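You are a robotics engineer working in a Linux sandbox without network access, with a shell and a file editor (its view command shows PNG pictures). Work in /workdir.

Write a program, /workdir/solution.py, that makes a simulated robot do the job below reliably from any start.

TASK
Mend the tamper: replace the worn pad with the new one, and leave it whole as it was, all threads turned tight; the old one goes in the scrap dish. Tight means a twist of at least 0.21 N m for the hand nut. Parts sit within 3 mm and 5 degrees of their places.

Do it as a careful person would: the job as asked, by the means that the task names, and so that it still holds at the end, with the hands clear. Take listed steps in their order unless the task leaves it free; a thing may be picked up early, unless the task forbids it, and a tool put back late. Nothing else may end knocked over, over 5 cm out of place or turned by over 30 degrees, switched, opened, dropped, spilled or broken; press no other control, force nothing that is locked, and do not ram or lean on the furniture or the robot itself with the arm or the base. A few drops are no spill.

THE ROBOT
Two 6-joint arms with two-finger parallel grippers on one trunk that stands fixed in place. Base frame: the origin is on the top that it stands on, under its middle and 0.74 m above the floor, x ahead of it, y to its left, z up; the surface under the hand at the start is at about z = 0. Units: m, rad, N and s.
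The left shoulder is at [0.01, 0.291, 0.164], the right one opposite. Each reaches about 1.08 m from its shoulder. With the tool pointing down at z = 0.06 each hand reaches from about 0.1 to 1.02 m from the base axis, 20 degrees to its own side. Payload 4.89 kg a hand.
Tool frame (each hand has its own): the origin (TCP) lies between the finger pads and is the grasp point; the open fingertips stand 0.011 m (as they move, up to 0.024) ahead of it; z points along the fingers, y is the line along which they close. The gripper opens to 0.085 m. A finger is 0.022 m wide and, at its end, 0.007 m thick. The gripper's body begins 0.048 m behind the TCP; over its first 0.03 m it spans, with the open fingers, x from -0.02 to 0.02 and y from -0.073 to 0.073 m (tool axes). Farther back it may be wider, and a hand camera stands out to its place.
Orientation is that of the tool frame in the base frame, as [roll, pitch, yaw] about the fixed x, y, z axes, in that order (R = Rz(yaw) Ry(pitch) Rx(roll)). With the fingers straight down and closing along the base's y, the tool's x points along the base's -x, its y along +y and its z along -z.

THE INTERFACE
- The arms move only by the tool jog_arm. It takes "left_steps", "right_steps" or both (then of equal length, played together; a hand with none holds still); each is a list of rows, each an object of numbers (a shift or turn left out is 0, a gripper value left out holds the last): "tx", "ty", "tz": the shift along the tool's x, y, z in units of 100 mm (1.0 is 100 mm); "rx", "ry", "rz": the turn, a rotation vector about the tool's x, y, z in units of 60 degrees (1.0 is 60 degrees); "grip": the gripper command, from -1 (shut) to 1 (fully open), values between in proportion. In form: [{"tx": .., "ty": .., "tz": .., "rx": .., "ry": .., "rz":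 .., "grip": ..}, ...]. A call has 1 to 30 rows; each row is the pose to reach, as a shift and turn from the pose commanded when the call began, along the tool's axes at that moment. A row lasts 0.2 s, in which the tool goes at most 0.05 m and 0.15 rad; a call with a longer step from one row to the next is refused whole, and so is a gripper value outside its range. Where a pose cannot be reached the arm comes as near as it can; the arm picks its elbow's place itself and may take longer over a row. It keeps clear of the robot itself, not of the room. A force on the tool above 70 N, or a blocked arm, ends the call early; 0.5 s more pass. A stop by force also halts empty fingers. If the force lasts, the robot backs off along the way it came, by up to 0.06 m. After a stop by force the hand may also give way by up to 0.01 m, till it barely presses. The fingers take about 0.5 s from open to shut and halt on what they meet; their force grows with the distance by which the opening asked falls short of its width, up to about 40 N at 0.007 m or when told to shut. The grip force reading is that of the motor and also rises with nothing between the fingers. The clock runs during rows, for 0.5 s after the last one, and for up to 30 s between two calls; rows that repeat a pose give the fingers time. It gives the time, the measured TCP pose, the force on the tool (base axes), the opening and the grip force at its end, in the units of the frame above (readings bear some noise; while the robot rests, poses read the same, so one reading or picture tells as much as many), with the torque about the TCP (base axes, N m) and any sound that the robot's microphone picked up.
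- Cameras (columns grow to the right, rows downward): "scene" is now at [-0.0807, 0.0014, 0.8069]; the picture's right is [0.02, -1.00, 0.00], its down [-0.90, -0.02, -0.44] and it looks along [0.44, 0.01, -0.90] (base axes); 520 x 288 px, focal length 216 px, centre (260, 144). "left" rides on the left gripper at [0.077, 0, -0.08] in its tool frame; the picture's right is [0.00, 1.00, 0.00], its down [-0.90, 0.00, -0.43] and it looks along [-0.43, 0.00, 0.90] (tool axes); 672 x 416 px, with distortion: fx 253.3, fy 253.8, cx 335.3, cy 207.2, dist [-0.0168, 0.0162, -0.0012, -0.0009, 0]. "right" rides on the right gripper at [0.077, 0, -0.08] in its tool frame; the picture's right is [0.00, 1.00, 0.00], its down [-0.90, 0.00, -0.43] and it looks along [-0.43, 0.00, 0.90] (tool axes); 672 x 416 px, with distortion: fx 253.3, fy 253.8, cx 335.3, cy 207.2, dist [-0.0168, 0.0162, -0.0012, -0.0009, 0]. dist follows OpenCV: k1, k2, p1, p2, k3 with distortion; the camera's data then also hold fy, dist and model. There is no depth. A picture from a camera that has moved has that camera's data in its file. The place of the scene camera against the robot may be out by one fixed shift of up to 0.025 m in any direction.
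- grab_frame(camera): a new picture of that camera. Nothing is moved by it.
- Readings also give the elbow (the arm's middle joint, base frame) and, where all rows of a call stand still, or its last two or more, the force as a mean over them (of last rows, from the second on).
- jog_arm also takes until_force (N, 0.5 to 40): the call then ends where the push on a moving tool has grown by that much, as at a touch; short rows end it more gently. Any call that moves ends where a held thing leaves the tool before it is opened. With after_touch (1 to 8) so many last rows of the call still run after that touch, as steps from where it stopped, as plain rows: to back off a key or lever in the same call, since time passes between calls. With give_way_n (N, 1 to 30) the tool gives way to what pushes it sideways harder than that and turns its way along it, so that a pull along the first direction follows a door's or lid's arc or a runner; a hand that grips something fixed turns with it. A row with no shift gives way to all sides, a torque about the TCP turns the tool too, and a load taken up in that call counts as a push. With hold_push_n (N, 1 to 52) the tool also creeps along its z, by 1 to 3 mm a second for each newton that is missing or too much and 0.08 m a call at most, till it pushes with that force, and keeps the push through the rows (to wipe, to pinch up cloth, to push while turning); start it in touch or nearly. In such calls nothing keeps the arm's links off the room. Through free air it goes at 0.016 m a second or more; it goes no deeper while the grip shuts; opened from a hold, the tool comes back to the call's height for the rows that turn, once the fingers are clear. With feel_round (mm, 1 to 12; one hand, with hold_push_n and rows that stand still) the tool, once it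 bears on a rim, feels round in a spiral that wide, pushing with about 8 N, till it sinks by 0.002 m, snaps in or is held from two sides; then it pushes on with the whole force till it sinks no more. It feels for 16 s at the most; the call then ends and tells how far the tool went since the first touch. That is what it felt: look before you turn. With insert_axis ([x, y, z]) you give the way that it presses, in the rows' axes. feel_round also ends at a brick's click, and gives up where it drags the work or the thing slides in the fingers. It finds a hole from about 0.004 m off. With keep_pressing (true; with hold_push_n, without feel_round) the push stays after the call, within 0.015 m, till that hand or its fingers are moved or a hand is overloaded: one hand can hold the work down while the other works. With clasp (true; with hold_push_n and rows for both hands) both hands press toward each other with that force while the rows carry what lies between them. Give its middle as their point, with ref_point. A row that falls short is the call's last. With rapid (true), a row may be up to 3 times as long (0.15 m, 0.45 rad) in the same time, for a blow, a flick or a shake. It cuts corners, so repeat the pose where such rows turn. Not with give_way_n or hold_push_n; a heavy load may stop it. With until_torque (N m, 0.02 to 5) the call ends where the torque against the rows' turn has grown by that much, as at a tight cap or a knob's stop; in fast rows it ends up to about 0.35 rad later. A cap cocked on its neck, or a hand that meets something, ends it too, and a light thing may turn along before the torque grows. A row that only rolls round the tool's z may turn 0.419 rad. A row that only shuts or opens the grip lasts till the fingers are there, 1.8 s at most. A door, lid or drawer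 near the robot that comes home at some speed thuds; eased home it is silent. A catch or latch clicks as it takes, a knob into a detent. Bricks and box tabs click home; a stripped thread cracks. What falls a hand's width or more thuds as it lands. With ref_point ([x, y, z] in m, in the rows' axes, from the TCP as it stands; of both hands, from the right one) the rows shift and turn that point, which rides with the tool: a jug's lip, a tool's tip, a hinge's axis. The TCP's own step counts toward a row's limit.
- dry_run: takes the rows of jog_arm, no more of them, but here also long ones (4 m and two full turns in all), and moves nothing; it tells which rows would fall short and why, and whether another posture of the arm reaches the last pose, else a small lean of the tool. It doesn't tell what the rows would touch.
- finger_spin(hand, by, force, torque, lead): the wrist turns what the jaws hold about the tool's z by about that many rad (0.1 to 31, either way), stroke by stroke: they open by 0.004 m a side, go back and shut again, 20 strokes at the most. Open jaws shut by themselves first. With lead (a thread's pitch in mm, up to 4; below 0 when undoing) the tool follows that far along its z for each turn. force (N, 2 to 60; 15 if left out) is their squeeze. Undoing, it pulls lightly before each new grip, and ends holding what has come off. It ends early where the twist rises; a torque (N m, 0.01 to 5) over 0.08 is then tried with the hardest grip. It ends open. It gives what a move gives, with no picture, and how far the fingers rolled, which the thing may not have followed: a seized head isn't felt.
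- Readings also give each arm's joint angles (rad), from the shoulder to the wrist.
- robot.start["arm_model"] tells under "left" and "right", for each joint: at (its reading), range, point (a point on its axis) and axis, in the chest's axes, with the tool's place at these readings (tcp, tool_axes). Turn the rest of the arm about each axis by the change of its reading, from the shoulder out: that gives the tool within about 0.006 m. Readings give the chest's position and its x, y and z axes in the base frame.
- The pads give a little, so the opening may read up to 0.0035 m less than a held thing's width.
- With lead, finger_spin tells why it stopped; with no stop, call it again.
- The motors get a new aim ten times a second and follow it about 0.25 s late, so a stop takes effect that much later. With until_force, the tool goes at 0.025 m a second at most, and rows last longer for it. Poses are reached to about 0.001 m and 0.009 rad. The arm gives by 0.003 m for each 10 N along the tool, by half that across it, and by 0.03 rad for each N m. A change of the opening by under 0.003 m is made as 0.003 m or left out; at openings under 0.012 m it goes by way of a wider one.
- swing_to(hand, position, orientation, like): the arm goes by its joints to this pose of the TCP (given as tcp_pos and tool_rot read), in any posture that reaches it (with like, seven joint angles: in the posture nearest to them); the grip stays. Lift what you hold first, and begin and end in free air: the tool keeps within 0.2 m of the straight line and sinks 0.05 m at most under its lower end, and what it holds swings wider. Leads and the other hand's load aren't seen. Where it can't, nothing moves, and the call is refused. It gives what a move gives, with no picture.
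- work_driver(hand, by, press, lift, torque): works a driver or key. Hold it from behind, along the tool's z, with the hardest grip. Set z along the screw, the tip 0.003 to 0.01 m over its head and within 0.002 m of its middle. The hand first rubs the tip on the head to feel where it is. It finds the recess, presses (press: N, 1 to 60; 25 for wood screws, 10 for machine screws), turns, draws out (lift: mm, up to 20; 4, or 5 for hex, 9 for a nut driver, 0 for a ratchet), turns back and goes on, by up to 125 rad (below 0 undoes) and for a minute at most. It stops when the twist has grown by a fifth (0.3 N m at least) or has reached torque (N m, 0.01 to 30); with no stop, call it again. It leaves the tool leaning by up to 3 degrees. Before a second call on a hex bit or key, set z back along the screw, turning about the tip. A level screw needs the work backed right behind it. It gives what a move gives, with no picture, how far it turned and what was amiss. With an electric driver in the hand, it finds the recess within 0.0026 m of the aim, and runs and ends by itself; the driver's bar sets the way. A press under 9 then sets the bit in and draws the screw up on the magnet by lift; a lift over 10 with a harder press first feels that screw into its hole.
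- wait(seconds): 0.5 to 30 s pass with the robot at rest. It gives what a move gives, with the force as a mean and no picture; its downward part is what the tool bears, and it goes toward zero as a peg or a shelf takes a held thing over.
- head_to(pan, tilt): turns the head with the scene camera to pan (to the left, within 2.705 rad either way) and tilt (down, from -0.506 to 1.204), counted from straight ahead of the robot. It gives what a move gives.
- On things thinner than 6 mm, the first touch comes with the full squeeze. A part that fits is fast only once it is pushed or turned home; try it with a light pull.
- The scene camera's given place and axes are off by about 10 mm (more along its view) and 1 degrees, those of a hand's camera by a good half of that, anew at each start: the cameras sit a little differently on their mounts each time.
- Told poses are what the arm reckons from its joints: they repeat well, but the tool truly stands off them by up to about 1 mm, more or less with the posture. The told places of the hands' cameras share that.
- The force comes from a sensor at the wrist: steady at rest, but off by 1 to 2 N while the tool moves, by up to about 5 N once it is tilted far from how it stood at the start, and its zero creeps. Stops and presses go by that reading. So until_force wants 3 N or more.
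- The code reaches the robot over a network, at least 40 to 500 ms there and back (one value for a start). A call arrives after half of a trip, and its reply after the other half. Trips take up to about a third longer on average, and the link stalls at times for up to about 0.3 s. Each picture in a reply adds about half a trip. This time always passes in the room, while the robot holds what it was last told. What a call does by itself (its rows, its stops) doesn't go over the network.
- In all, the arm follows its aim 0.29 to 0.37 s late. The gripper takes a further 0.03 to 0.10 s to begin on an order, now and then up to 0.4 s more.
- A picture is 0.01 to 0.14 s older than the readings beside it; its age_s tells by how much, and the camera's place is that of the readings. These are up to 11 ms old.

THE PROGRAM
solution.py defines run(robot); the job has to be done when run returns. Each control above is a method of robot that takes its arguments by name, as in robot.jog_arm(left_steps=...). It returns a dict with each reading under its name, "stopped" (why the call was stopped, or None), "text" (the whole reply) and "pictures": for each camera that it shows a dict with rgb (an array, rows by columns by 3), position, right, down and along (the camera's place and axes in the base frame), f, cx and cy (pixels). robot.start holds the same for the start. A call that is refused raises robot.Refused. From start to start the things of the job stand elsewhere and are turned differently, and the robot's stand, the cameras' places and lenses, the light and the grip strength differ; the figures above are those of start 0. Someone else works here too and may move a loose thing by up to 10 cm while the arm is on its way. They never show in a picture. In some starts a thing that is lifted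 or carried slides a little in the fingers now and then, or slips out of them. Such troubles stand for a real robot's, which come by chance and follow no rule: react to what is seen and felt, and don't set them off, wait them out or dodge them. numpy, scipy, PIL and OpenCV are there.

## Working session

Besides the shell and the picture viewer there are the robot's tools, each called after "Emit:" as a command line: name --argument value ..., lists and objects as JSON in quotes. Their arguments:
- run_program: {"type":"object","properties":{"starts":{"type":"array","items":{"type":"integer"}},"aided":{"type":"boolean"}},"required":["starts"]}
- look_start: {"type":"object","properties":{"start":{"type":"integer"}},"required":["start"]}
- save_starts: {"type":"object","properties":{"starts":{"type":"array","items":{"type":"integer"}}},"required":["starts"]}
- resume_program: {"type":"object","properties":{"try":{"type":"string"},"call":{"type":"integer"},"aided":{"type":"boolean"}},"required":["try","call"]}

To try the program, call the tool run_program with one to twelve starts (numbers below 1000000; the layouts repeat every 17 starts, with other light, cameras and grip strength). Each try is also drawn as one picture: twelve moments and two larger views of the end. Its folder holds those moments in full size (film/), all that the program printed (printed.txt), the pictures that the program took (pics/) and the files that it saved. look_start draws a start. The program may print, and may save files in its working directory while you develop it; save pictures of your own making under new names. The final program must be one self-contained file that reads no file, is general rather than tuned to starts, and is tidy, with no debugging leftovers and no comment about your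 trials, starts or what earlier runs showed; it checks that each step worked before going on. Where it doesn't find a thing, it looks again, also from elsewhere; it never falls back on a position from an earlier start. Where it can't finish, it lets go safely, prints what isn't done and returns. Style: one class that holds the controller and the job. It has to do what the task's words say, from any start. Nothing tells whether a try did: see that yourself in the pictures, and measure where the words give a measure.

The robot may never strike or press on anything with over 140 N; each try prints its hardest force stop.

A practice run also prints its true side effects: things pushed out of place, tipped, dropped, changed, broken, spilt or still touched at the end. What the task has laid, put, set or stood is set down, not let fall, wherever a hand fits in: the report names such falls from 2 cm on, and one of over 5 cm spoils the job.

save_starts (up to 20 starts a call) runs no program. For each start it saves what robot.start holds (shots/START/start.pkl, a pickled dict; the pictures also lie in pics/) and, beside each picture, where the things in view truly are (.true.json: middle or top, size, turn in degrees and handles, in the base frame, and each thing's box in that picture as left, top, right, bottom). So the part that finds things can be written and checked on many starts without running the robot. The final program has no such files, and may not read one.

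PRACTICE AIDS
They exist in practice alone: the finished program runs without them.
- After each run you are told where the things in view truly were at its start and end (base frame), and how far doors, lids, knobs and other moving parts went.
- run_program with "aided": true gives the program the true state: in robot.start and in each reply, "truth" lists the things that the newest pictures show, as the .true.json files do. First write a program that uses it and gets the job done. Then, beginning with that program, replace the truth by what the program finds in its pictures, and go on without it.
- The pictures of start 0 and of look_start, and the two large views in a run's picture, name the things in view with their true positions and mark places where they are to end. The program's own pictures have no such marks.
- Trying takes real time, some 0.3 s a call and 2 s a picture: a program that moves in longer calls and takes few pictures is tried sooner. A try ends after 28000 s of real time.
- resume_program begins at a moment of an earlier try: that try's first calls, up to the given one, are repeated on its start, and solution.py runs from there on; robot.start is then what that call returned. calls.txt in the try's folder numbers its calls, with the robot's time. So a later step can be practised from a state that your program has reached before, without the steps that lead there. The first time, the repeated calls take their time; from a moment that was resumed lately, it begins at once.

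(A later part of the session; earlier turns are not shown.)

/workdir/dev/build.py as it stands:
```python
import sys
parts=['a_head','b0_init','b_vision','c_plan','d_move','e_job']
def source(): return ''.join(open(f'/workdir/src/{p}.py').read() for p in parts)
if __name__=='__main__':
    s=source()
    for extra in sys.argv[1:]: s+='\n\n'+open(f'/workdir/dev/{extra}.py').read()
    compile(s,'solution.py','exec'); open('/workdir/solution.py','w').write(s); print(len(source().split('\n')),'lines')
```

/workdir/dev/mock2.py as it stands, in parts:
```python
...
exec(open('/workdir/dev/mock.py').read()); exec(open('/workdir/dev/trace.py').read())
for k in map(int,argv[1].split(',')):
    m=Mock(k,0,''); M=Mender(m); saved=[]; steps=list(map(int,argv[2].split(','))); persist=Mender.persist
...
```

```bash
cd /workdir; ls -lt /tmp/mock_*_*_*.log | head -4; for f in /tmp/mock_4_6_0.log $(ls -t /tmp/mock_*_*_*.log | head -2); do echo == $f; grep -v "in_reach\|approach(<" $f | cut -c1-150 | head -34; done
```

```text
-rw-r--r-- 1 agent agent 29144 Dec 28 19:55 /tmp/mock_1_6_0.log
-rw-r--r-- 1 agent agent  7680 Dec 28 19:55 /tmp/mock_4_7_0.log
-rw-r--r-- 1 agent agent  5375 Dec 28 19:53 /tmp/mock_4_6_2.log
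-rw-r--r-- 1 agent agent  5444 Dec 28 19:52 /tmp/mock_4_6_1.log
== /tmp/mock_4_6_0.log
 463.5 bring(worn pad, scrap dish)
 463.5  reach_for(worn pad, scrap dish)
 465.8   .. -> [<0.2157 0.0308 0.2400 h34.0 t0.0> <0.2157 0.0308 0.0697 h34.0 t0.0>] right <0.2160 0.0310 0.2400 h34.0 t0.0> F [0, 0, 0.0] T 0 g 0.048
 467.3   set_gap(0.032) -> None right <0.2160 0.0310 0.2400 h34.0 t0.0> F [0, 0, 0.0] T 0 g 0.032
 467.3   refine(tamper, [view]) -> 0.9434 <0.2280 0.0560 0.0000 h-116.0 t0.0>
 469.1   move(<0.2157 0.0308 0.1907 h34.0 t0.0>) -> False right <0.2160 0.0310 0.1910 h34.0 t0.0> F [0, 0, 0.0] T 0 g 0.032
 469.1   refine(tamper, [view view], 0.002) -> 0.9697 <0.2280 0.0560 0.0000 h-116.0 t0.0>
 470.7   settle(<0.2157 0.0308 0.1907 h34.0 t0.0>) -> None right <0.2160 0.0310 0.1910 h34.0 t0.0> F [0, 0, 0.0] T 0 g 0.032
 474.3   rise(-0.1213, 0.01, until_force=8) -> False right <0.2160 0.0310 0.0700 h34.0 t0.0> F [0, 0, 0.0] T 0 g 0.032
 475.8  set_gap(0) -> None right <0.2160 0.0310 0.0700 h34.0 t0.0> F [0, 0, 0.0] T 0 g 0.014
 475.8  lift(worn pad)
 479.4   rise(0.1207, 0.01, until_force=15) -> False right <0.2160 0.0310 0.1910 h34.0 t0.0> F [0, 0, 0.0] T 0 g 0.014
 479.4  lay_down(scrap dish)
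 479.4   carry_to(scrap dish)
 482.3 recover()
 483.8  set_gap(0.04) -> None right <0.3090 -0.2590 0.2400 h-18.0 t0.0> F [0, 0, 0.0] T 0 g 0.04
 485.0  rise(0, 0.01, until_force=30) -> False right <0.3090 -0.2590 0.2400 h-18.0 t0.0> F [0, 0, 0.0] T 0 g 0.04
 485.0 bring(worn pad, scrap dish)
 485.0  reach_for(worn pad, scrap dish)
 487.1   .. -> [<0.3087 -0.2589 0.2400 h4.0 t0.0> <0.3087 -0.2589 0.0547 h4.0 t0.0>] right <0.3090 -0.2590 0.2400 h4.0 t0.0> F [0, 0, 0.0] T 0 g 0.04
 488.6   set_gap(0.032) -> None right <0.3090 -0.2590 0.2400 h4.0 t0.0> F [0, 0, 0.0] T 0 g 0.032
 488.6   refine(worn pad, [view]) -> 0 <0.3087 -0.2589 0.0000 h-168.0 t0.0>
 488.6   find(worn pad, [])
 491.3    .. -> [<0.3253 -0.3372 0.3000 h-30.0 t0.0>] right <0.3250 -0.3370 0.3000 h-30.0 t0.0> F [0, 0, 0.0] T 0 g 0.032
 494.0    .. -> [<0.2921 -0.1807 0.3000 h0.0 t0.0>] right <0.2920 -0.1810 0.3000 h0.0 t0.0> F [0, 0, 0.0] T 0 g 0.032
 494.0    recognise(worn pad, [view view]) -> True <0.2470 -0.0193 0.0516 h136.2 t69.2>
 497.5    .. -> [<0.1917 -0.0770 0.3000 h60.0 t0.0>] right <0.1920 -0.0770 0.3000 h60.0 t0.0> F [0, 0, 0.0] T 0 g 0.032
 500.0    .. -> [<0.3024 0.0384 0.3000 h60.0 t0.0>] right <0.3020 0.0380 0.3000 h60.0 t0.0> F [0, 0, 0.0] T 0 g 0.032
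 500.0    recognise(worn pad, [view view]) -> True <0.2470 -0.0186 0.0502 h136.2 t69.3>
 500.0   find(worn pad, []) -> None <0.2470 -0.0186 0.0502 h136.2 t69.3>
 500.0   .. -> None right <0.3020 0.0380 0.3000 h60.0 t0.0> F [0, 0, 0.0] T 0 g 0.032
 500.0   .. -> None right <0.3020 0.0380 0.3000 h60.0 t0.0> F [0, 0, 0.0] T 0 g 0.032
 500.0   find(worn pad)
 502.7    .. -> [<0.1917 -0.0763 0.3000 h90.0 t0.0>] right <0.1920 -0.0760 0.3000 h90.0 t0.0> F [0, 0, 0.0] T 0 g 0.032
== /tmp/mock_1_6_0.log
 477.9 bring(worn pad, scrap dish)
 477.9  reach_for(worn pad, scrap dish)
 480.2   .. -> [<0.2779 0.0122 0.2400 h113.0 t0.0> <0.2779 0.0122 0.0697 h113.0 t0.0>] right <0.2780 0.0120 0.2400 h113.0 t0.0> F [0, 0, 0.0] T 0 g 0.
 481.7   set_gap(0.032) -> None right <0.2780 0.0120 0.2400 h113.0 t0.0> F [0, 0, 0.0] T 0 g 0.032
 481.7   refine(tamper, [view]) -> 0.9718 <0.2670 0.0380 0.0000 h-67.0 t0.0>
 483.5   move(<0.2780 0.0122 0.1907 h113.0 t0.0>) -> False right <0.2780 0.0120 0.1910 h113.0 t0.0> F [0, 0, 0.0] T 0 g 0.032
 483.5   refine(tamper, [view view], 0.002) -> 0.9854 <0.2670 0.0380 0.0000 h-67.0 t0.0>
 485.1   settle(<0.2779 0.0122 0.1907 h113.0 t0.0>) -> None right <0.2780 0.0120 0.1910 h113.0 t0.0> F [0, 0, 0.0] T 0 g 0.032
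 488.7   rise(-0.1213, 0.01, until_force=8) -> False right <0.2780 0.0120 0.0700 h113.0 t0.0> F [0, 0, 0.0] T 0 g 0.032
 490.2  set_gap(0) -> None right <0.2780 0.0120 0.0700 h113.0 t0.0> F [0, 0, 0.0] T 0 g 0.014
 490.2  lift(worn pad)
 493.8   rise(0.1207, 0.01, until_force=15) -> False right <0.2780 0.0120 0.1910 h113.0 t0.0> F [0, 0, 0.0] T 0 g 0.014
 493.8  lay_down(scrap dish)
 493.8   carry_to(scrap dish)
 496.7 recover()
 498.2  set_gap(0.04) -> None right <0.3570 -0.2460 0.2400 h61.0 t0.0> F [0, 0, 0.0] T 0 g 0.04
 499.4  rise(0, 0.01, until_force=30) -> False right <0.3570 -0.2460 0.2400 h61.0 t0.0> F [0, 0, 0.0] T 0 g 0.04
 499.4 bring(worn pad, scrap dish)
 499.4  reach_for(worn pad, scrap dish)
 501.1   .. -> [<0.3571 -0.2458 0.2400 h53.0 t0.0> <0.3571 -0.2458 0.0547 h53.0 t0.0>] right <0.3570 -0.2460 0.2400 h53.0 t0.0> F [0, 0, 0.0] T 0 g 0.
 502.6   set_gap(0.032) -> None right <0.3570 -0.2460 0.2400 h53.0 t0.0> F [0, 0, 0.0] T 0 g 0.032
 502.6   refine(worn pad, [view]) -> 0.0495 <0.3571 -0.2458 0.0000 h-119.0 t0.0>
 502.6   find(worn pad, [])
 505.1    .. -> [<0.4271 -0.2846 0.3000 h30.0 t0.0>] right <0.4270 -0.2850 0.3000 h30.0 t0.0> F [0, 0, 0.0] T 0 g 0.032
 508.6    .. -> [<0.2872 -0.2070 0.3000 h-30.0 t0.0>] right <0.2870 -0.2070 0.3000 h-30.0 t0.0> F [0, 0, 0.0] T 0 g 0.032
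 508.6    recognise(worn pad, [view view]) -> True <0.2878 -0.0855 0.0428 h-18.0 t69.5>
 511.3    .. -> [<0.3125 -0.0094 0.3000 h-60.0 t0.0>] right <0.3130 -0.0090 0.3000 h-60.0 t0.0> F [0, 0, 0.0] T 0 g 0.032
 514.0    .. -> [<0.2632 -0.1616 0.3000 h-60.0 t0.0>] right <0.2630 -0.1620 0.3000 h-60.0 t0.0> F [0, 0, 0.0] T 0 g 0.032
 514.0    recognise(worn pad, [view view]) -> True <0.2879 -0.0854 0.0429 h-18.1 t68.9>
 514.0   find(worn pad, []) -> None <0.2879 -0.0854 0.0429 h-18.1 t68.9>
 514.0   .. -> None right <0.2630 -0.1620 0.3000 h-60.0 t0.0> F [0, 0, 0.0] T 0 g 0.032
 514.0   .. -> None right <0.2630 -0.1620 0.3000 h-60.0 t0.0> F [0, 0, 0.0] T 0 g 0.032
 514.0   find(worn pad)
 519.1    .. -> [<0.3127 -0.0093 0.3000 h60.0 t0.0>] right <0.3130 -0.0090 0.3000 h60.0 t0.0> F [0, 0, 0.0] T 0 g 0.032
== /tmp/mock_4_7_0.log
 496.0 bring(new pad, tamper)
 496.0  reach_for(new pad, tamper)
 496.0    park()
 505.3   .. -> [<0.3499 0.2881 0.2400 h4.0 t0.0> <0.3499 0.2881 0.0547 h4.0 t0.0>] left <0.3500 0.2880 0.2400 h4.0 t0.0> F [0, 0, 0.0] T 0 g 0.085
 506.8   set_gap(0.032) -> None left <0.3500 0.2880 0.2400 h4.0 t0.0> F [0, 0, 0.0] T 0 g 0.032
 506.8   refine(new pad, [view]) -> 0.9328 <0.3500 0.2880 0.0000 h-0.0 t0.0>
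 509.0   move(<0.3500 0.2880 0.1147 h4.0 t0.0>) -> False left <0.3500 0.2880 0.1150 h4.0 t0.0> F [0, 0, 0.0] T 0 g 0.032
 509.0   refine(new pad, [view view], 0.002) -> 0.969 <0.3500 0.2880 0.0000 h-0.0 t0.0>
 510.6   settle(<0.3500 0.2880 0.1147 h4.0 t0.0>) -> None left <0.3500 0.2880 0.1150 h4.0 t0.0> F [0, 0, 0.0] T 0 g 0.032
 513.0   rise(-0.0603, 0.01, until_force=8) -> False left <0.3500 0.2880 0.0550 h4.0 t0.0> F [0, 0, 0.0] T 0 g 0.032
 514.5  set_gap(0) -> None left <0.3500 0.2880 0.0550 h4.0 t0.0> F [0, 0, 0.0] T 0 g 0.014
 514.5  lift(new pad)
 516.7   rise(0.06, 0.01, until_force=15) -> False left <0.3500 0.2880 0.1150 h4.0 t0.0> F [0, 0, 0.0] T 0 g 0.014
 516.7  put_on()
 516.7   carry_to(tamper)
 521.2 recover()
 522.7  set_gap(0.04) -> None left <0.2160 0.0310 0.2400 h-82.0 t0.0> F [0, 0, 0.0] T 0 g 0.04
 523.9  rise(0, 0.01, until_force=30) -> False left <0.2160 0.0310 0.2400 h-82.0 t0.0> F [0, 0, 0.0] T 0 g 0.04
 523.9 bring(new pad, tamper)
 523.9  reach_for(new pad, tamper)
 525.4   .. -> [<0.2160 0.0310 0.2400 h-86.0 t0.0> <0.2160 0.0310 0.0547 h-86.0 t0.0>] left <0.2160 0.0310 0.2400 h-86.0 t0.0> F [0, 0, 0.0] T 0 g 0.0
 526.9   set_gap(0.032) -> None left <0.2160 0.0310 0.2400 h-86.0 t0.0> F [0, 0, 0.0] T 0 g 0.032
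 526.9   refine(new pad, [view]) -> 0 <0.2160 0.0310 0.0000 h-86.0 t0.0>
 526.9   find(new pad, [])
 529.4    .. -> [<0.2958 0.0365 0.3000 h-60.0 t0.0>] left <0.2960 0.0370 0.3000 h-60.0 t0.0> F [0, 0, 0.0] T 0 g 0.032
 532.9    .. -> [<0.1362 0.0254 0.3000 h-120.0 t0.0>] left <0.1360 0.0250 0.3000 h-120.0 t0.0> F [0, 0, 0.0] T 0 g 0.032
 532.9    recognise(new pad, [view view]) -> False <0.2160 0.0310 0.0000 h-86.0 t0.0>
 538.2    .. -> [<0.3200 0.0000 0.3800 h-0.0 t25.8>] left <0.3200 -0.0000 0.3800 h0.0 t26.0> F [0, 0, 0.0] T 0 g 0.032
 538.2    recognise(new pad, [view view]) -> True <0.2109 0.1713 0.0280 h173.1 t69.4>
 541.9    .. -> [<0.2012 0.0919 0.3000 h-60.0 t0.0>] left <0.2010 0.0920 0.3000 h-60.0 t0.0> F [0, 0, 0.0] T 0 g 0.032
 544.6    .. -> [<0.2205 0.2507 0.3000 h-90.0 t0.0>] left <0.2210 0.2510 0.3000 h-90.0 t0.0> F [0, 0, 0.0] T 0 g 0.032
 544.6    recognise(new pad, [view view]) -> True <0.2113 0.1698 0.0333 h173.0 t69.5>
 544.6   find(new pad, []) -> None <0.2113 0.1698 0.0333 h173.0 t69.5>
 544.6   .. -> None left <0.2210 0.2510 0.3000 h-90.0 t0.0> F [0, 0, 0.0] T 0 g 0.032
```

```bash
cd /workdir; sed -i 's/^for k in map(int,argv\[1\].split/TRIES=4\nfor k in map(int,argv[1].split/' dev/mock2.py; (timeout 575 python3 dev/mock.py 0,1,2,3,4,5,6,7,8 2 > /tmp/a.txt 2>&1 &  timeout 575 python3 dev/mock.py 9,10,11,12,13,14,15,16 2 > /tmp/b.txt 2>&1; wait); cat /tmp/a.txt /tmp/b.txt | grep -v "is mended" | cut -c1-330
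```

```text
LAYOUT 0 OK sim 932 s, 368 calls, 69 pics, real 40 s setbacks []
LAYOUT 1 OK sim 938 s, 371 calls, 72 pics, real 42 s setbacks []
LAYOUT 2 OK sim 954 s, 371 calls, 72 pics, real 46 s setbacks []
LAYOUT 3 OK sim 946 s, 370 calls, 72 pics, real 48 s setbacks []
LAYOUT 4 OK sim 935 s, 367 calls, 69 pics, real 49 s setbacks []
LAYOUT 5 OK sim 943 s, 371 calls, 72 pics, real 51 s setbacks []
LAYOUT 6 OK sim 949 s, 370 calls, 72 pics, real 51 s setbacks []
LAYOUT 7 OK sim 920 s, 364 calls, 67 pics, real 46 s setbacks []
LAYOUT 8 OK sim 982 s, 413 calls, 72 pics, real 43 s setbacks []
LAYOUT 9 OK sim 1010 s, 424 calls, 71 pics, real 41 s setbacks []
LAYOUT 10 OK sim 937 s, 370 calls, 72 pics, real 43 s setbacks []
LAYOUT 11 OK sim 947 s, 371 calls, 70 pics, real 43 s setbacks []
LAYOUT 12 OK sim 946 s, 371 calls, 72 pics, real 49 s setbacks []
LAYOUT 13 OK sim 942 s, 370 calls, 72 pics, real 54 s setbacks []
LAYOUT 14 OK sim 949 s, 376 calls, 72 pics, real 52 s setbacks []
LAYOUT 15 OK sim 917 s, 365 calls, 67 pics, real 47 s setbacks []
LAYOUT 16 OK sim 937 s, 370 calls, 72 pics, real 48 s setbacks []
```

```bash
cd /workdir; python3 dev/build.py
nohup python3 dev/mock2.py 0,2,4,6,8,10,12,14,16 0,2,3,5,6,7,8,9,11,12 1 1 > /tmp/m2a.txt 2>&1 &
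nohup python3 dev/mock2.py 1,3,5,7,9,11,13,15 1,2,4,5,6,7,8,10,11,13 1 1 > /tmp/m2b.txt 2>&1 &
sleep 1; tail -5 solution.py
```

```text
1315 lines
            print(f'The hand could not be drawn back: {reason}.')


def run(robot):
    Mender(robot).mend()
```

Emit:
run_program --starts '[71,72,73,74,75,76,77,78,79,80,81,82]'

```text
start 71: the program ran to its end; ended at 1132 s after 509 calls; force stops 0; side effects: none; picture: runs/018_start71/film.png
truly, at the start (base frame, m): setting plate middle [0.406, 0.088, 0.059], turned -91.0 degrees; pad middle [0.408, 0.172, 0.046], turned -91.0 degrees; pad middle [0.407, 0.116, 0.046], turned -91.0 degrees; pad middle [0.27, 0.17, 0.031], turned -134.0 degrees; pad middle [0.404, 0.004, 0.046], turned -91.0 degrees; guide bar middle [0.406, 0.088, 0.058], turned -91.0 degrees; top bar middle [0.406, 0.088, 0.095], turned -91.0 degrees; hand nut middle [0.409, 0.223, 0.11], turned -91.0 degrees; hand nut middle [0.403, -0.047, 0.11], turned -91.0 degrees; worn pad middle [0.406, 0.06, 0.046], turned -91.0 degrees; scrap dish top [0.265, -0.095, 0.004], turned -107.0 degrees; tamper leaflet middle [0.661, 0.188, 0.133], turned -92.0 degrees
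truly, at the end (base frame, m): setting plate middle [0.406, 0.088, 0.059], turned -91.0 degrees; pad middle [0.408, 0.172, 0.046], turned -91.0 degrees; pad middle [0.407, 0.116, 0.046], turned -91.0 degrees; pad middle [0.405, 0.06, 0.046], turned -125.0 degrees; pad middle [0.404, 0.004, 0.046], turned -91.0 degrees; guide bar middle [0.407, 0.087, 0.058], turned -91.0 degrees; top bar middle [0.406, 0.088, 0.095], turned -91.0 degrees; spacer middle [0.409, 0.223, 0.076], turned -91.0 degrees; spacer middle [0.404, -0.047, 0.076], turned -91.0 degrees; hand nut middle [0.409, 0.223, 0.11], turned 157.0 degrees; hand nut middle [0.403, -0.047, 0.11], turned 43.0 degrees; worn pad middle [0.267, -0.096, 0.035], turned -106.0 degrees; scrap dish top [0.265, -0.095, 0.004], turned -107.0 degrees
The tamper is mended.

start 72: the program ran to its end; ended at 978 s after 539 calls; force stops 0; side effects: none; picture: runs/018_start72/film.png
truly, at the start (base frame, m): setting plate middle [0.228, 0.056, 0.059], turned -116.0 degrees; pad middle [0.35, 0.288, 0.031], turned 98.0 degrees; pad middle [0.191, -0.019, 0.046], turned -116.0 degrees; guide bar middle [0.228, 0.056, 0.058], turned -116.0 degrees; top bar middle [0.228, 0.056, 0.095], turned -116.0 degrees; hand nut middle [0.288, 0.177, 0.11], turned -116.0 degrees; hand nut middle [0.168, -0.065, 0.11], turned -116.0 degrees; worn pad middle [0.215, 0.031, 0.046], turned -116.0 degrees; scrap dish top [0.309, -0.259, 0.004], turned -108.0 degrees; tamper leaflet middle [0.523, 0.009, 0.133], turned -98.0 degrees; scrap dish middle [0.309, -0.259, 0.013], turned -108.0 degrees
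truly, at the end (base frame, m): setting plate middle [0.227, 0.057, 0.059], turned -116.0 degrees; pad middle [0.264, 0.132, 0.046], turned -116.0 degrees; pad middle [0.24, 0.082, 0.046], turned -116.0 degrees; pad middle [0.214, 0.032, 0.046], turned 8.0 degrees; guide bar middle [0.226, 0.056, 0.058], turned -116.0 degrees; top bar middle [0.227, 0.057, 0.095], turned -116.0 degrees; spacer middle [0.287, 0.177, 0.076], turned -177.0 degrees; hand nut middle [0.287, 0.178, 0.11], turned 60.0 degrees; hand nut middle [0.167, -0.064, 0.11], turned -130.0 degrees; worn pad middle [0.311, -0.259, 0.035], turned -168.0 degrees; scrap dish top [0.309, -0.259, 0.004], turned -108.0 degrees
The tamper is mended.

start 73: the program ran to its end; ended at 1673 s after 804 calls; force stops 0; side effects: none; picture: runs/018_start73/film.png
truly, at the start (base frame, m): setting plate middle [0.334, 0.064, 0.059], turned -102.0 degrees; pad middle [0.352, 0.147, 0.046], turned -102.0 degrees; pad middle [0.34, 0.092, 0.046], turned -102.0 degrees; pad middle [0.339, 0.287, 0.031], turned -51.0 degrees; pad middle [0.317, -0.018, 0.046], turned -102.0 degrees; guide bar middle [0.334, 0.064, 0.058], turned -102.0 degrees; top bar middle [0.334, 0.064, 0.095], turned -102.0 degrees; spacer middle [0.362, 0.196, 0.076], turned -102.0 degrees; hand nut middle [0.362, 0.196, 0.11], turned -102.0 degrees; hand nut middle [0.307, -0.068, 0.11], turned -102.0 degrees; worn pad middle [0.329, 0.037, 0.046], turned -102.0 degrees; scrap dish top [0.33, -0.231, 0.004], turned -57.0 degrees; tamper leaflet middle [0.6, -0.014, 0.133], turned -78.0 degrees; guide bushes carton middle [0.695, 0.57, 0.03], turned -86.0 degrees; scrap dish middle [0.33, -0.231, 0.013], turned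 -57.0 degrees
truly, at the end (base frame, m): setting plate middle [0.333, 0.065, 0.059], turned -102.0 degrees; pad middle [0.35, 0.147, 0.046], turned -102.0 degrees; pad middle [0.338, 0.092, 0.046], turned -102.0 degrees; pad middle [0.327, 0.038, 0.046], turned -125.0 degrees; pad middle [0.315, -0.018, 0.046], turned -102.0 degrees; guide bar middle [0.332, 0.064, 0.058], turned -102.0 degrees; top bar middle [0.332, 0.065, 0.095], turned -102.0 degrees; spacer middle [0.304, -0.068, 0.076], turned -113.0 degrees; hand nut middle [0.361, 0.197, 0.11], turned -78.0 degrees; hand nut middle [0.305, -0.067, 0.11], turned -147.0 degrees; worn pad middle [0.33, -0.23, 0.035], turned -147.0 degrees; scrap dish top [0.33, -0.231, 0.004], turned -57.0 degrees
The tamper is mended.

start 74: the program ran to its end; ended at 1395 s after 582 calls; force stops 4, the hardest at 86 N; side effects: none; picture: runs/018_start74/film.png
truly, at the start (base frame, m): setting plate middle [0.278, 0.18, 0.059], turned -55.0 degrees; pad middle [0.23, 0.249, 0.046], turned -55.0 degrees; pad middle [0.262, 0.203, 0.046], turned -55.0 degrees; pad middle [0.2, 0.447, 0.031], turned 5.0 degrees; pad middle [0.326, 0.111, 0.046], turned -55.0 degrees; guide bar middle [0.278, 0.18, 0.058], turned -55.0 degrees; top bar middle [0.278, 0.18, 0.095], turned -55.0 degrees; hand nut middle [0.201, 0.291, 0.11], turned -55.0 degrees; hand nut middle [0.355, 0.069, 0.11], turned -55.0 degrees; worn pad middle [0.294, 0.157, 0.046], turned -55.0 degrees; scrap dish top [0.121, -0.188, 0.004], turned -105.0 degrees; tamper leaflet middle [0.585, 0.047, 0.133], turned -94.0 degrees
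truly, at the end (base frame, m): setting plate middle [0.278, 0.18, 0.059], turned -55.0 degrees; pad middle [0.23, 0.249, 0.046], turned -55.0 degrees; pad middle [0.262, 0.203, 0.046], turned -55.0 degrees; pad middle [0.294, 0.157, 0.046], turned -21.0 degrees; pad middle [0.326, 0.111, 0.046], turned -55.0 degrees; guide bar middle [0.278, 0.179, 0.058], turned -56.0 degrees; top bar middle [0.187, 0.097, 0.007], turned -55.0 degrees; spacer middle [0.306, -0.227, 0.011], turned -19.0 degrees; spacer middle [0.354, 0.069, 0.076], turned -55.0 degrees; hand nut middle [0.166, -0.049, 0.009], turned -38.0 degrees; hand nut middle [0.404, -0.023, 0.009], turned 39.0 degrees; worn pad middle [0.121, -0.188, 0.035], turned -75.0 degrees; scrap dish top [0.121, -0.188, 0.004], turned -105.0 degrees
Stopped: stopped in row 4 (left hand): the force on the tool passed its limit at 81 N (the readings are from after the stop); the commanded pose is now the measured one. Not done: build the tamper up.

start 75: the program ran to its end; ended at 1282 s after 661 calls; force stops 0; side effects: none; picture: runs/018_start75/film.png
truly, at the start (base frame, m): setting plate middle [0.278, 0.042, 0.059], turned -126.0 degrees; pad middle [0.328, 0.11, 0.046], turned -126.0 degrees; pad middle [0.295, 0.064, 0.046], turned -126.0 degrees; pad middle [0.222, 0.291, 0.031], turned -103.0 degrees; pad middle [0.228, -0.026, 0.046], turned -126.0 degrees; guide bar middle [0.278, 0.042, 0.058], turned -126.0 degrees; top bar middle [0.278, 0.042, 0.095], turned -126.0 degrees; spacer middle [0.358, 0.151, 0.076], turned -126.0 degrees; hand nut middle [0.358, 0.151, 0.11], turned -126.0 degrees; hand nut middle [0.198, -0.067, 0.11], turned -126.0 degrees; worn pad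 middle [0.262, 0.019, 0.046], turned -126.0 degrees; scrap dish top [0.243, -0.215, 0.004], turned -77.0 degrees; tamper leaflet middle [0.579, -0.03, 0.133], turned -73.0 degrees
truly, at the end (base frame, m): setting plate middle [0.276, 0.043, 0.059], turned -126.0 degrees; pad middle [0.325, 0.112, 0.046], turned -126.0 degrees; pad middle [0.293, 0.066, 0.046], turned -126.0 degrees; pad middle [0.261, 0.021, 0.046], turned -137.0 degrees; pad middle [0.228, -0.025, 0.046], turned -126.0 degrees; guide bar middle [0.276, 0.043, 0.058], turned -126.0 degrees; top bar middle [0.276, 0.043, 0.095], turned -126.0 degrees; spacer middle [0.355, 0.153, 0.076], turned -126.0 degrees; hand nut middle [0.355, 0.153, 0.11], turned 128.0 degrees; hand nut middle [0.198, -0.067, 0.11], turned 125.0 degrees; worn pad middle [0.242, -0.215, 0.035], turned -167.0 degrees; scrap dish top [0.243, -0.215, 0.004], turned -77.0 degrees
The tamper is mended.

start 76: the program ran to its end; ended at 1139 s after 584 calls; force stops 0; side effects: none; picture: runs/018_start76/film.png
truly, at the start (base frame, m): setting plate middle [0.262, 0.09, 0.059], turned -163.0 degrees; pad middle [0.342, 0.115, 0.046], turned -163.0 degrees; guide bar middle [0.262, 0.09, 0.058], turned -163.0 degrees; top bar middle [0.262, 0.09, 0.095], turned -163.0 degrees; spacer middle [0.391, 0.13, 0.076], turned -163.0 degrees; hand nut middle [0.391, 0.13, 0.11], turned -163.0 degrees; hand nut middle [0.133, 0.051, 0.11], turned -163.0 degrees; scrap dish top [0.223, -0.179, 0.004], turned -114.0 degrees; tamper leaflet middle [0.603, 0.14, 0.133], turned -81.0 degrees; guide bushes carton middle [0.695, 0.57, 0.03], turned -86.0 degrees
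truly, at the end (base frame, m): setting plate middle [0.262, 0.09, 0.059], turned -163.0 degrees; pad middle [0.342, 0.114, 0.046], turned -163.0 degrees; pad middle [0.289, 0.098, 0.046], turned -163.0 degrees; pad middle [0.235, 0.081, 0.046], turned -116.0 degrees; pad middle [0.182, 0.065, 0.046], turned -163.0 degrees; guide bar middle [0.262, 0.09, 0.058], turned -163.0 degrees; top bar middle [0.262, 0.089, 0.095], turned -163.0 degrees; spacer middle [0.391, 0.13, 0.076], turned 160.0 degrees; spacer middle [0.132, 0.05, 0.076], turned -164.0 degrees; hand nut middle [0.391, 0.129, 0.11], turned -125.0 degrees; hand nut middle [0.133, 0.05, 0.11], turned 56.0 degrees; worn pad middle [0.222, -0.177, 0.035], turned 156.0 degrees; scrap dish top [0.223, -0.179, 0.004], turned -114.0 degrees
The tamper is mended.

start 77: the program ran to its end; ended at 1121 s after 570 calls; force stops 0; side effects: none; picture: runs/018_start77/film.png
truly, at the start (base frame, m): setting plate middle [0.249, -0.04, 0.059], turned -26.0 degrees; pad middle [0.305, 0.108, 0.031], turned 91.0 degrees; pad middle [0.325, -0.076, 0.046], turned -26.0 degrees; guide bar middle [0.249, -0.04, 0.058], turned -26.0 degrees; top bar middle [0.249, -0.04, 0.095], turned -26.0 degrees; spacer middle [0.371, -0.098, 0.076], turned -26.0 degrees; hand nut middle [0.128, 0.019, 0.11], turned -26.0 degrees; hand nut middle [0.371, -0.098, 0.11], turned -26.0 degrees; worn pad middle [0.275, -0.052, 0.046], turned -26.0 degrees; tamper leaflet middle [0.601, -0.151, 0.133], turned -109.0 degrees
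truly, at the end (base frame, m): setting plate middle [0.249, -0.04, 0.059], turned -25.0 degrees; pad middle [0.173, -0.004, 0.046], turned -25.0 degrees; guide bar middle [0.249, -0.04, 0.058], turned -25.0 degrees; top bar middle [0.249, -0.04, 0.095], turned -25.0 degrees; spacer middle [0.128, 0.018, 0.076], turned -55.0 degrees; hand nut middle [0.127, 0.018, 0.11], turned -55.0 degrees; hand nut middle [0.371, -0.097, 0.11], turned 142.0 degrees; worn pad middle [0.251, -0.35, 0.035], turned -34.0 degrees; scrap dish top [0.251, -0.349, 0.004], turned -94.0 degrees
The tamper is mended.

start 78: the program ran to its end; ended at 1254 s after 658 calls; force stops 0; side effects: none; picture: runs/018_start78/film.png
truly, at the start (base frame, m): setting plate middle [0.389, 0.162, 0.059], turned -80.0 degrees; pad middle [0.374, 0.245, 0.046], turned -80.0 degrees; pad middle [0.384, 0.189, 0.046], turned -80.0 degrees; pad middle [0.188, 0.074, 0.031], turned -142.0 degrees; pad middle [0.403, 0.079, 0.046], turned -80.0 degrees; guide bar middle [0.389, 0.162, 0.058], turned -80.0 degrees; top bar middle [0.389, 0.162, 0.095], turned -80.0 degrees; hand nut middle [0.366, 0.295, 0.11], turned -80.0 degrees; hand nut middle [0.412, 0.029, 0.11], turned -80.0 degrees; worn pad middle [0.393, 0.134, 0.046], turned -80.0 degrees; scrap dish top [0.193, -0.201, 0.004], turned -58.0 degrees; tamper leaflet middle [0.592, 0.122, 0.133], turned -95.0 degrees
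truly, at the end (base frame, m): setting plate middle [0.388, 0.161, 0.059], turned -80.0 degrees; pad middle [0.374, 0.244, 0.046], turned -80.0 degrees; pad middle [0.383, 0.189, 0.046], turned -80.0 degrees; pad middle [0.392, 0.133, 0.046], turned -159.0 degrees; pad middle [0.402, 0.078, 0.046], turned -80.0 degrees; guide bar middle [0.388, 0.162, 0.058], turned -80.0 degrees; top bar middle [0.388, 0.161, 0.095], turned -80.0 degrees; hand nut middle [0.365, 0.294, 0.11], turned 169.0 degrees; hand nut middle [0.41, 0.028, 0.11], turned 34.0 degrees; worn pad middle [0.196, -0.203, 0.035], turned -117.0 degrees; scrap dish top [0.193, -0.201, 0.004], turned -58.0 degrees
The tamper is mended.

start 79: the program ran to its end; ended at 1115 s after 547 calls; force stops 0; side effects: none; picture: runs/018_start79/film.png
truly, at the start (base frame, m): setting plate middle [0.259, 0.113, 0.059], turned -112.0 degrees; pad middle [0.291, 0.191, 0.046], turned -112.0 degrees; pad middle [0.27, 0.139, 0.046], turned -112.0 degrees; pad middle [0.248, 0.326, 0.031], turned -111.0 degrees; pad middle [0.228, 0.035, 0.046], turned -112.0 degrees; guide bar middle [0.259, 0.113, 0.058], turned -112.0 degrees; top bar middle [0.259, 0.113, 0.095], turned -112.0 degrees; hand nut middle [0.311, 0.238, 0.11], turned -112.0 degrees; hand nut middle [0.208, -0.012, 0.11], turned -112.0 degrees; worn pad middle [0.249, 0.087, 0.046], turned -112.0 degrees; scrap dish top [0.206, -0.167, 0.004], turned -97.0 degrees; tamper leaflet middle [0.571, 0.161, 0.133], turned -93.0 degrees
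truly, at the end (base frame, m): setting plate middle [0.259, 0.113, 0.059], turned -112.0 degrees; pad middle [0.29, 0.191, 0.046], turned -112.0 degrees; pad middle [0.269, 0.139, 0.046], turned -112.0 degrees; pad middle [0.248, 0.088, 0.046], turned -134.0 degrees; pad middle [0.227, 0.036, 0.046], turned -112.0 degrees; guide bar middle [0.259, 0.113, 0.058], turned -112.0 degrees; top bar middle [0.259, 0.114, 0.095], turned -112.0 degrees; spacer middle [0.31, 0.239, 0.076], turned 165.0 degrees; hand nut middle [0.31, 0.239, 0.11], turned 158.0 degrees; hand nut middle [0.208, -0.012, 0.11], turned 146.0 degrees; worn pad middle [0.208, -0.169, 0.035], turned -127.0 degrees; scrap dish top [0.206, -0.167, 0.004], turned -97.0 degrees
The tamper is mended.

start 80: the program ran to its end; ended at 1078 s after 538 calls; force stops 0; side effects: none; picture: runs/018_start80/film.png
truly, at the start (base frame, m): setting plate middle [0.402, 0.114, 0.059], turned -73.0 degrees; pad middle [0.378, 0.195, 0.046], turned -73.0 degrees; pad middle [0.394, 0.141, 0.046], turned -73.0 degrees; pad middle [0.244, 0.389, 0.031], turned -34.0 degrees; pad middle [0.426, 0.034, 0.046], turned -73.0 degrees; guide bar middle [0.402, 0.114, 0.058], turned -73.0 degrees; top bar middle [0.402, 0.114, 0.095], turned -73.0 degrees; spacer middle [0.364, 0.244, 0.076], turned -73.0 degrees; spacer middle [0.441, -0.015, 0.076], turned -73.0 degrees; hand nut middle [0.364, 0.244, 0.11], turned -73.0 degrees; hand nut middle [0.441, -0.015, 0.11], turned -73.0 degrees; worn pad middle [0.41, 0.087, 0.046], turned -73.0 degrees; scrap dish top [0.217, 0.155, 0.004], turned 92.0 degrees; tamper leaflet middle [0.624, 0.203, 0.133], turned -87.0 degrees
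truly, at the end (base frame, m): setting plate middle [0.402, 0.114, 0.059], turned -74.0 degrees; pad middle [0.378, 0.195, 0.046], turned -74.0 degrees; pad middle [0.394, 0.141, 0.046], turned -74.0 degrees; pad middle [0.41, 0.088, 0.046], turned -79.0 degrees; pad middle [0.426, 0.034, 0.046], turned -74.0 degrees; guide bar middle [0.402, 0.115, 0.058], turned -74.0 degrees; top bar middle [0.401, 0.113, 0.095], turned -74.0 degrees; hand nut middle [0.364, 0.244, 0.11], turned 36.0 degrees; hand nut middle [0.44, -0.015, 0.11], turned -57.0 degrees; worn pad middle [0.218, 0.156, 0.035], turned -58.0 degrees; scrap dish top [0.217, 0.155, 0.004], turned 92.0 degrees
The tamper is mended.

start 81: the program ran to its end; ended at 962 s after 538 calls; force stops 0; side effects: none; picture: runs/018_start81/film.png
truly, at the start (base frame, m): setting plate middle [0.197, 0.059, 0.059], turned -87.0 degrees; pad middle [0.193, 0.143, 0.046], turned -87.0 degrees; pad middle [0.195, 0.087, 0.046], turned -87.0 degrees; pad middle [0.383, 0.362, 0.031], turned -167.0 degrees; pad middle [0.2, -0.025, 0.046], turned -87.0 degrees; guide bar middle [0.197, 0.059, 0.058], turned -87.0 degrees; top bar middle [0.197, 0.059, 0.095], turned -87.0 degrees; hand nut middle [0.19, 0.194, 0.11], turned -87.0 degrees; hand nut middle [0.203, -0.076, 0.11], turned -87.0 degrees; worn pad middle [0.198, 0.031, 0.046], turned -87.0 degrees; scrap dish top [0.392, -0.11, 0.004], turned 47.0 degrees; tamper leaflet middle [0.664, 0.057, 0.133], turned -89.0 degrees; scrap dish middle [0.392, -0.11, 0.013], turned 47.0 degrees
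truly, at the end (base frame, m): setting plate middle [0.195, 0.059, 0.059], turned -87.0 degrees; pad middle [0.191, 0.143, 0.046], turned -87.0 degrees; pad middle [0.194, 0.087, 0.046], turned -87.0 degrees; pad middle [0.197, 0.031, 0.046], turned 106.0 degrees; pad middle [0.2, -0.025, 0.046], turned -87.0 degrees; guide bar middle [0.196, 0.059, 0.058], turned -87.0 degrees; top bar middle [0.196, 0.058, 0.095], turned -87.0 degrees; spacer middle [0.189, 0.194, 0.076], turned -147.0 degrees; hand nut middle [0.189, 0.194, 0.11], turned -87.0 degrees; hand nut middle [0.202, -0.076, 0.11], turned -164.0 degrees; worn pad middle [0.394, -0.11, 0.035], turned -133.0 degrees; scrap dish top [0.392, -0.11, 0.004], turned 47.0 degrees
The tamper is mended.

start 82: the program ran to its end; ended at 1123 s after 571 calls; force stops 0; side effects: none; picture: runs/018_start82/film.png
truly, at the start (base frame, m): setting plate middle [0.229, 0.066, 0.059], turned -74.0 degrees; pad middle [0.206, 0.147, 0.046], turned -74.0 degrees; pad middle [0.221, 0.093, 0.046], turned -74.0 degrees; pad middle [0.421, 0.253, 0.031], turned -118.0 degrees; pad middle [0.252, -0.015, 0.046], turned -74.0 degrees; guide bar middle [0.229, 0.066, 0.058], turned -74.0 degrees; top bar middle [0.229, 0.066, 0.095], turned -74.0 degrees; hand nut middle [0.192, 0.196, 0.11], turned -74.0 degrees; hand nut middle [0.266, -0.064, 0.11], turned -74.0 degrees; worn pad middle [0.236, 0.039, 0.046], turned -74.0 degrees; scrap dish top [0.349, -0.208, 0.004], turned -119.0 degrees; tamper leaflet middle [0.622, 0.151, 0.133], turned -82.0 degrees; scrap dish middle [0.349, -0.208, 0.013], turned -119.0 degrees
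truly, at the end (base frame, m): setting plate middle [0.229, 0.066, 0.059], turned -74.0 degrees; pad middle [0.206, 0.147, 0.046], turned -74.0 degrees; pad middle [0.221, 0.093, 0.046], turned -74.0 degrees; pad middle [0.237, 0.039, 0.046], turned -155.0 degrees; pad middle [0.252, -0.015, 0.046], turned -74.0 degrees; guide bar middle [0.228, 0.065, 0.058], turned -74.0 degrees; top bar middle [0.228, 0.066, 0.095], turned -74.0 degrees; hand nut middle [0.191, 0.196, 0.11], turned 162.0 degrees; hand nut middle [0.266, -0.064, 0.11], turned 139.0 degrees; worn pad middle [0.352, -0.208, 0.035], turned -118.0 degrees; scrap dish top [0.349, -0.208, 0.004], turned -119.0 degrees
The tamper is mended.
```

```bash
cd /workdir; ls runs/018_start74 runs/018_start74/film; ls runs/018_start74/pics | wc -l; wc runs/018_start74/calls.txt; sed -n '440,582p' runs/018_start74/calls.txt | cut -c1-200
```

```text
runs/018_start74:
calls.txt
film
film.png
pics
printed.txt
solution.py

runs/018_start74/film:
00_0s.png
01_41s.png
02_89s.png
03_137s.png
04_214s.png
05_306s.png
06_431s.png
07_619s.png
08_906s.png
09_1059s.png
10_1243s.png
11_1395s.png
218
  582  2328 11976 runs/018_start74/calls.txt
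440 1081.2 s jog_arm
441 1081.5 s grab_frame
442 1083.5 s jog_arm
443 1084.9 s jog_arm
444 1086.2 s jog_arm
445 1091.6 s jog_arm
446 1109.8 s jog_arm
447 1111.2 s jog_arm
448 1112.5 s jog_arm
449 1114.3 s jog_arm
450 1114.6 s dry_run
451 1117.1 s jog_arm
452 1118.4 s jog_arm
453 1118.8 s grab_frame
454 1120.9 s jog_arm
455 1121.2 s grab_frame
456 1122.8 s jog_arm
457 1124.1 s jog_arm
458 1127.6 s jog_arm
459 1128.9 s jog_arm
460 1132.4 s jog_arm
461 1132.8 s dry_run
462 1134.9 s jog_arm
463 1135.3 s grab_frame
464 1137.0 s jog_arm
465 1137.4 s grab_frame
466 1139.0 s jog_arm
467 1140.4 s jog_arm
468 1141.7 s jog_arm
469 1148.4 s jog_arm
470 1151.8 s jog_arm
471 1153.1 s jog_arm
472 1154.6 s jog_arm
473 1155.0 s dry_run
474 1157.1 s jog_arm
475 1158.3 s jog_arm
476 1158.6 s grab_frame
477 1159.2 s dry_run
478 1160.9 s jog_arm
479 1161.2 s grab_frame
480 1161.7 s dry_run
481 1163.9 s jog_arm
482 1164.2 s grab_frame
483 1168.8 s dry_run
484 1170.7 s jog_arm
485 1171.0 s grab_frame
486 1171.5 s dry_run
487 1173.7 s jog_arm
488 1174.2 s grab_frame
489 1179.8 s dry_run
490 1182.3 s jog_arm
491 1183.5 s jog_arm
492 1183.8 s grab_frame
493 1186.0 s jog_arm
494 1186.3 s grab_frame
495 1187.9 s jog_arm
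496 1189.2 s jog_arm
497 1192.8 s jog_arm
498 1194.1 s jog_arm
499 1197.6 s jog_arm
500 1201.8 s jog_arm
501 1202.3 s dry_run
502 1207.5 s jog_arm
503 1214.2 s jog_arm
504 1215.8 s jog_arm
505 1217.1 s jog_arm
506 1218.7 s jog_arm
507 1219.1 s dry_run
508 1222.5 s jog_arm
509 1223.6 s jog_arm
510 1224.0 s grab_frame
511 1226.1 s jog_arm
512 1226.4 s grab_frame
513 1228.0 s jog_arm
514 1229.4 s jog_arm
515 1230.7 s jog_arm
516 1234.3 s jog_arm
517 1235.6 s jog_arm
518 1239.2 s jog_arm
519 1239.6 s dry_run
520 1243.0 s jog_arm
521 1243.3 s grab_frame
522 1245.0 s jog_arm
523 1245.4 s grab_frame
524 1246.9 s jog_arm
525 1253.7 s jog_arm
526 1255.7 s jog_arm
527 1260.5 s jog_arm
528 1264.0 s jog_arm
529 1264.4 s dry_run
530 1269.0 s jog_arm
531 1275.0 s jog_arm
532 1281.1 s jog_arm
533 1281.5 s dry_run
534 1283.0 s jog_arm
535 1284.4 s jog_arm
536 1285.8 s jog_arm
537 1286.2 s dry_run
538 1290.7 s jog_arm
539 1291.8 s jog_arm
540 1292.2 s grab_frame
541 1292.7 s dry_run
542 1294.4 s jog_arm
543 1294.8 s grab_frame
544 1295.3 s dry_run
545 1299.8 s jog_arm
546 1300.1 s grab_frame
547 1305.0 s dry_run
548 1307.9 s jog_arm
549 1308.2 s grab_frame
550 1308.8 s dry_run
551 1311.0 s jog_arm
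552 1311.3 s grab_frame
553 1331.7 s dry_run
554 1334.8 s jog_arm
555 1336.0 s jog_arm
556 1336.3 s grab_frame
557 1336.8 s dry_run
558 1340.8 s jog_arm
559 1341.1 s grab_frame
560 1341.6 s dry_run
561 1345.4 s jog_arm
562 1345.7 s grab_frame
563 1368.0 s jog_arm
564 1368.3 s dry_run
565 1372.5 s jog_arm
566 1374.6 s jog_arm
567 1376.0 s jog_arm
568 1376.4 s dry_run
569 1377.8 s jog_arm
570 1378.9 s jog_arm
571 1380.2 s jog_arm
572 1380.5 s dry_run
573 1381.9 s jog_arm
574 1383.0 s jog_arm
575 1384.4 s jog_arm
576 1384.8 s dry_run
577 1386.2 s jog_arm
578 1387.4 s jog_arm
579 1388.7 s jog_arm
580 1392.9 s jog_arm
581 1394.0 s jog_arm
582 1395.3 s jog_arm
```

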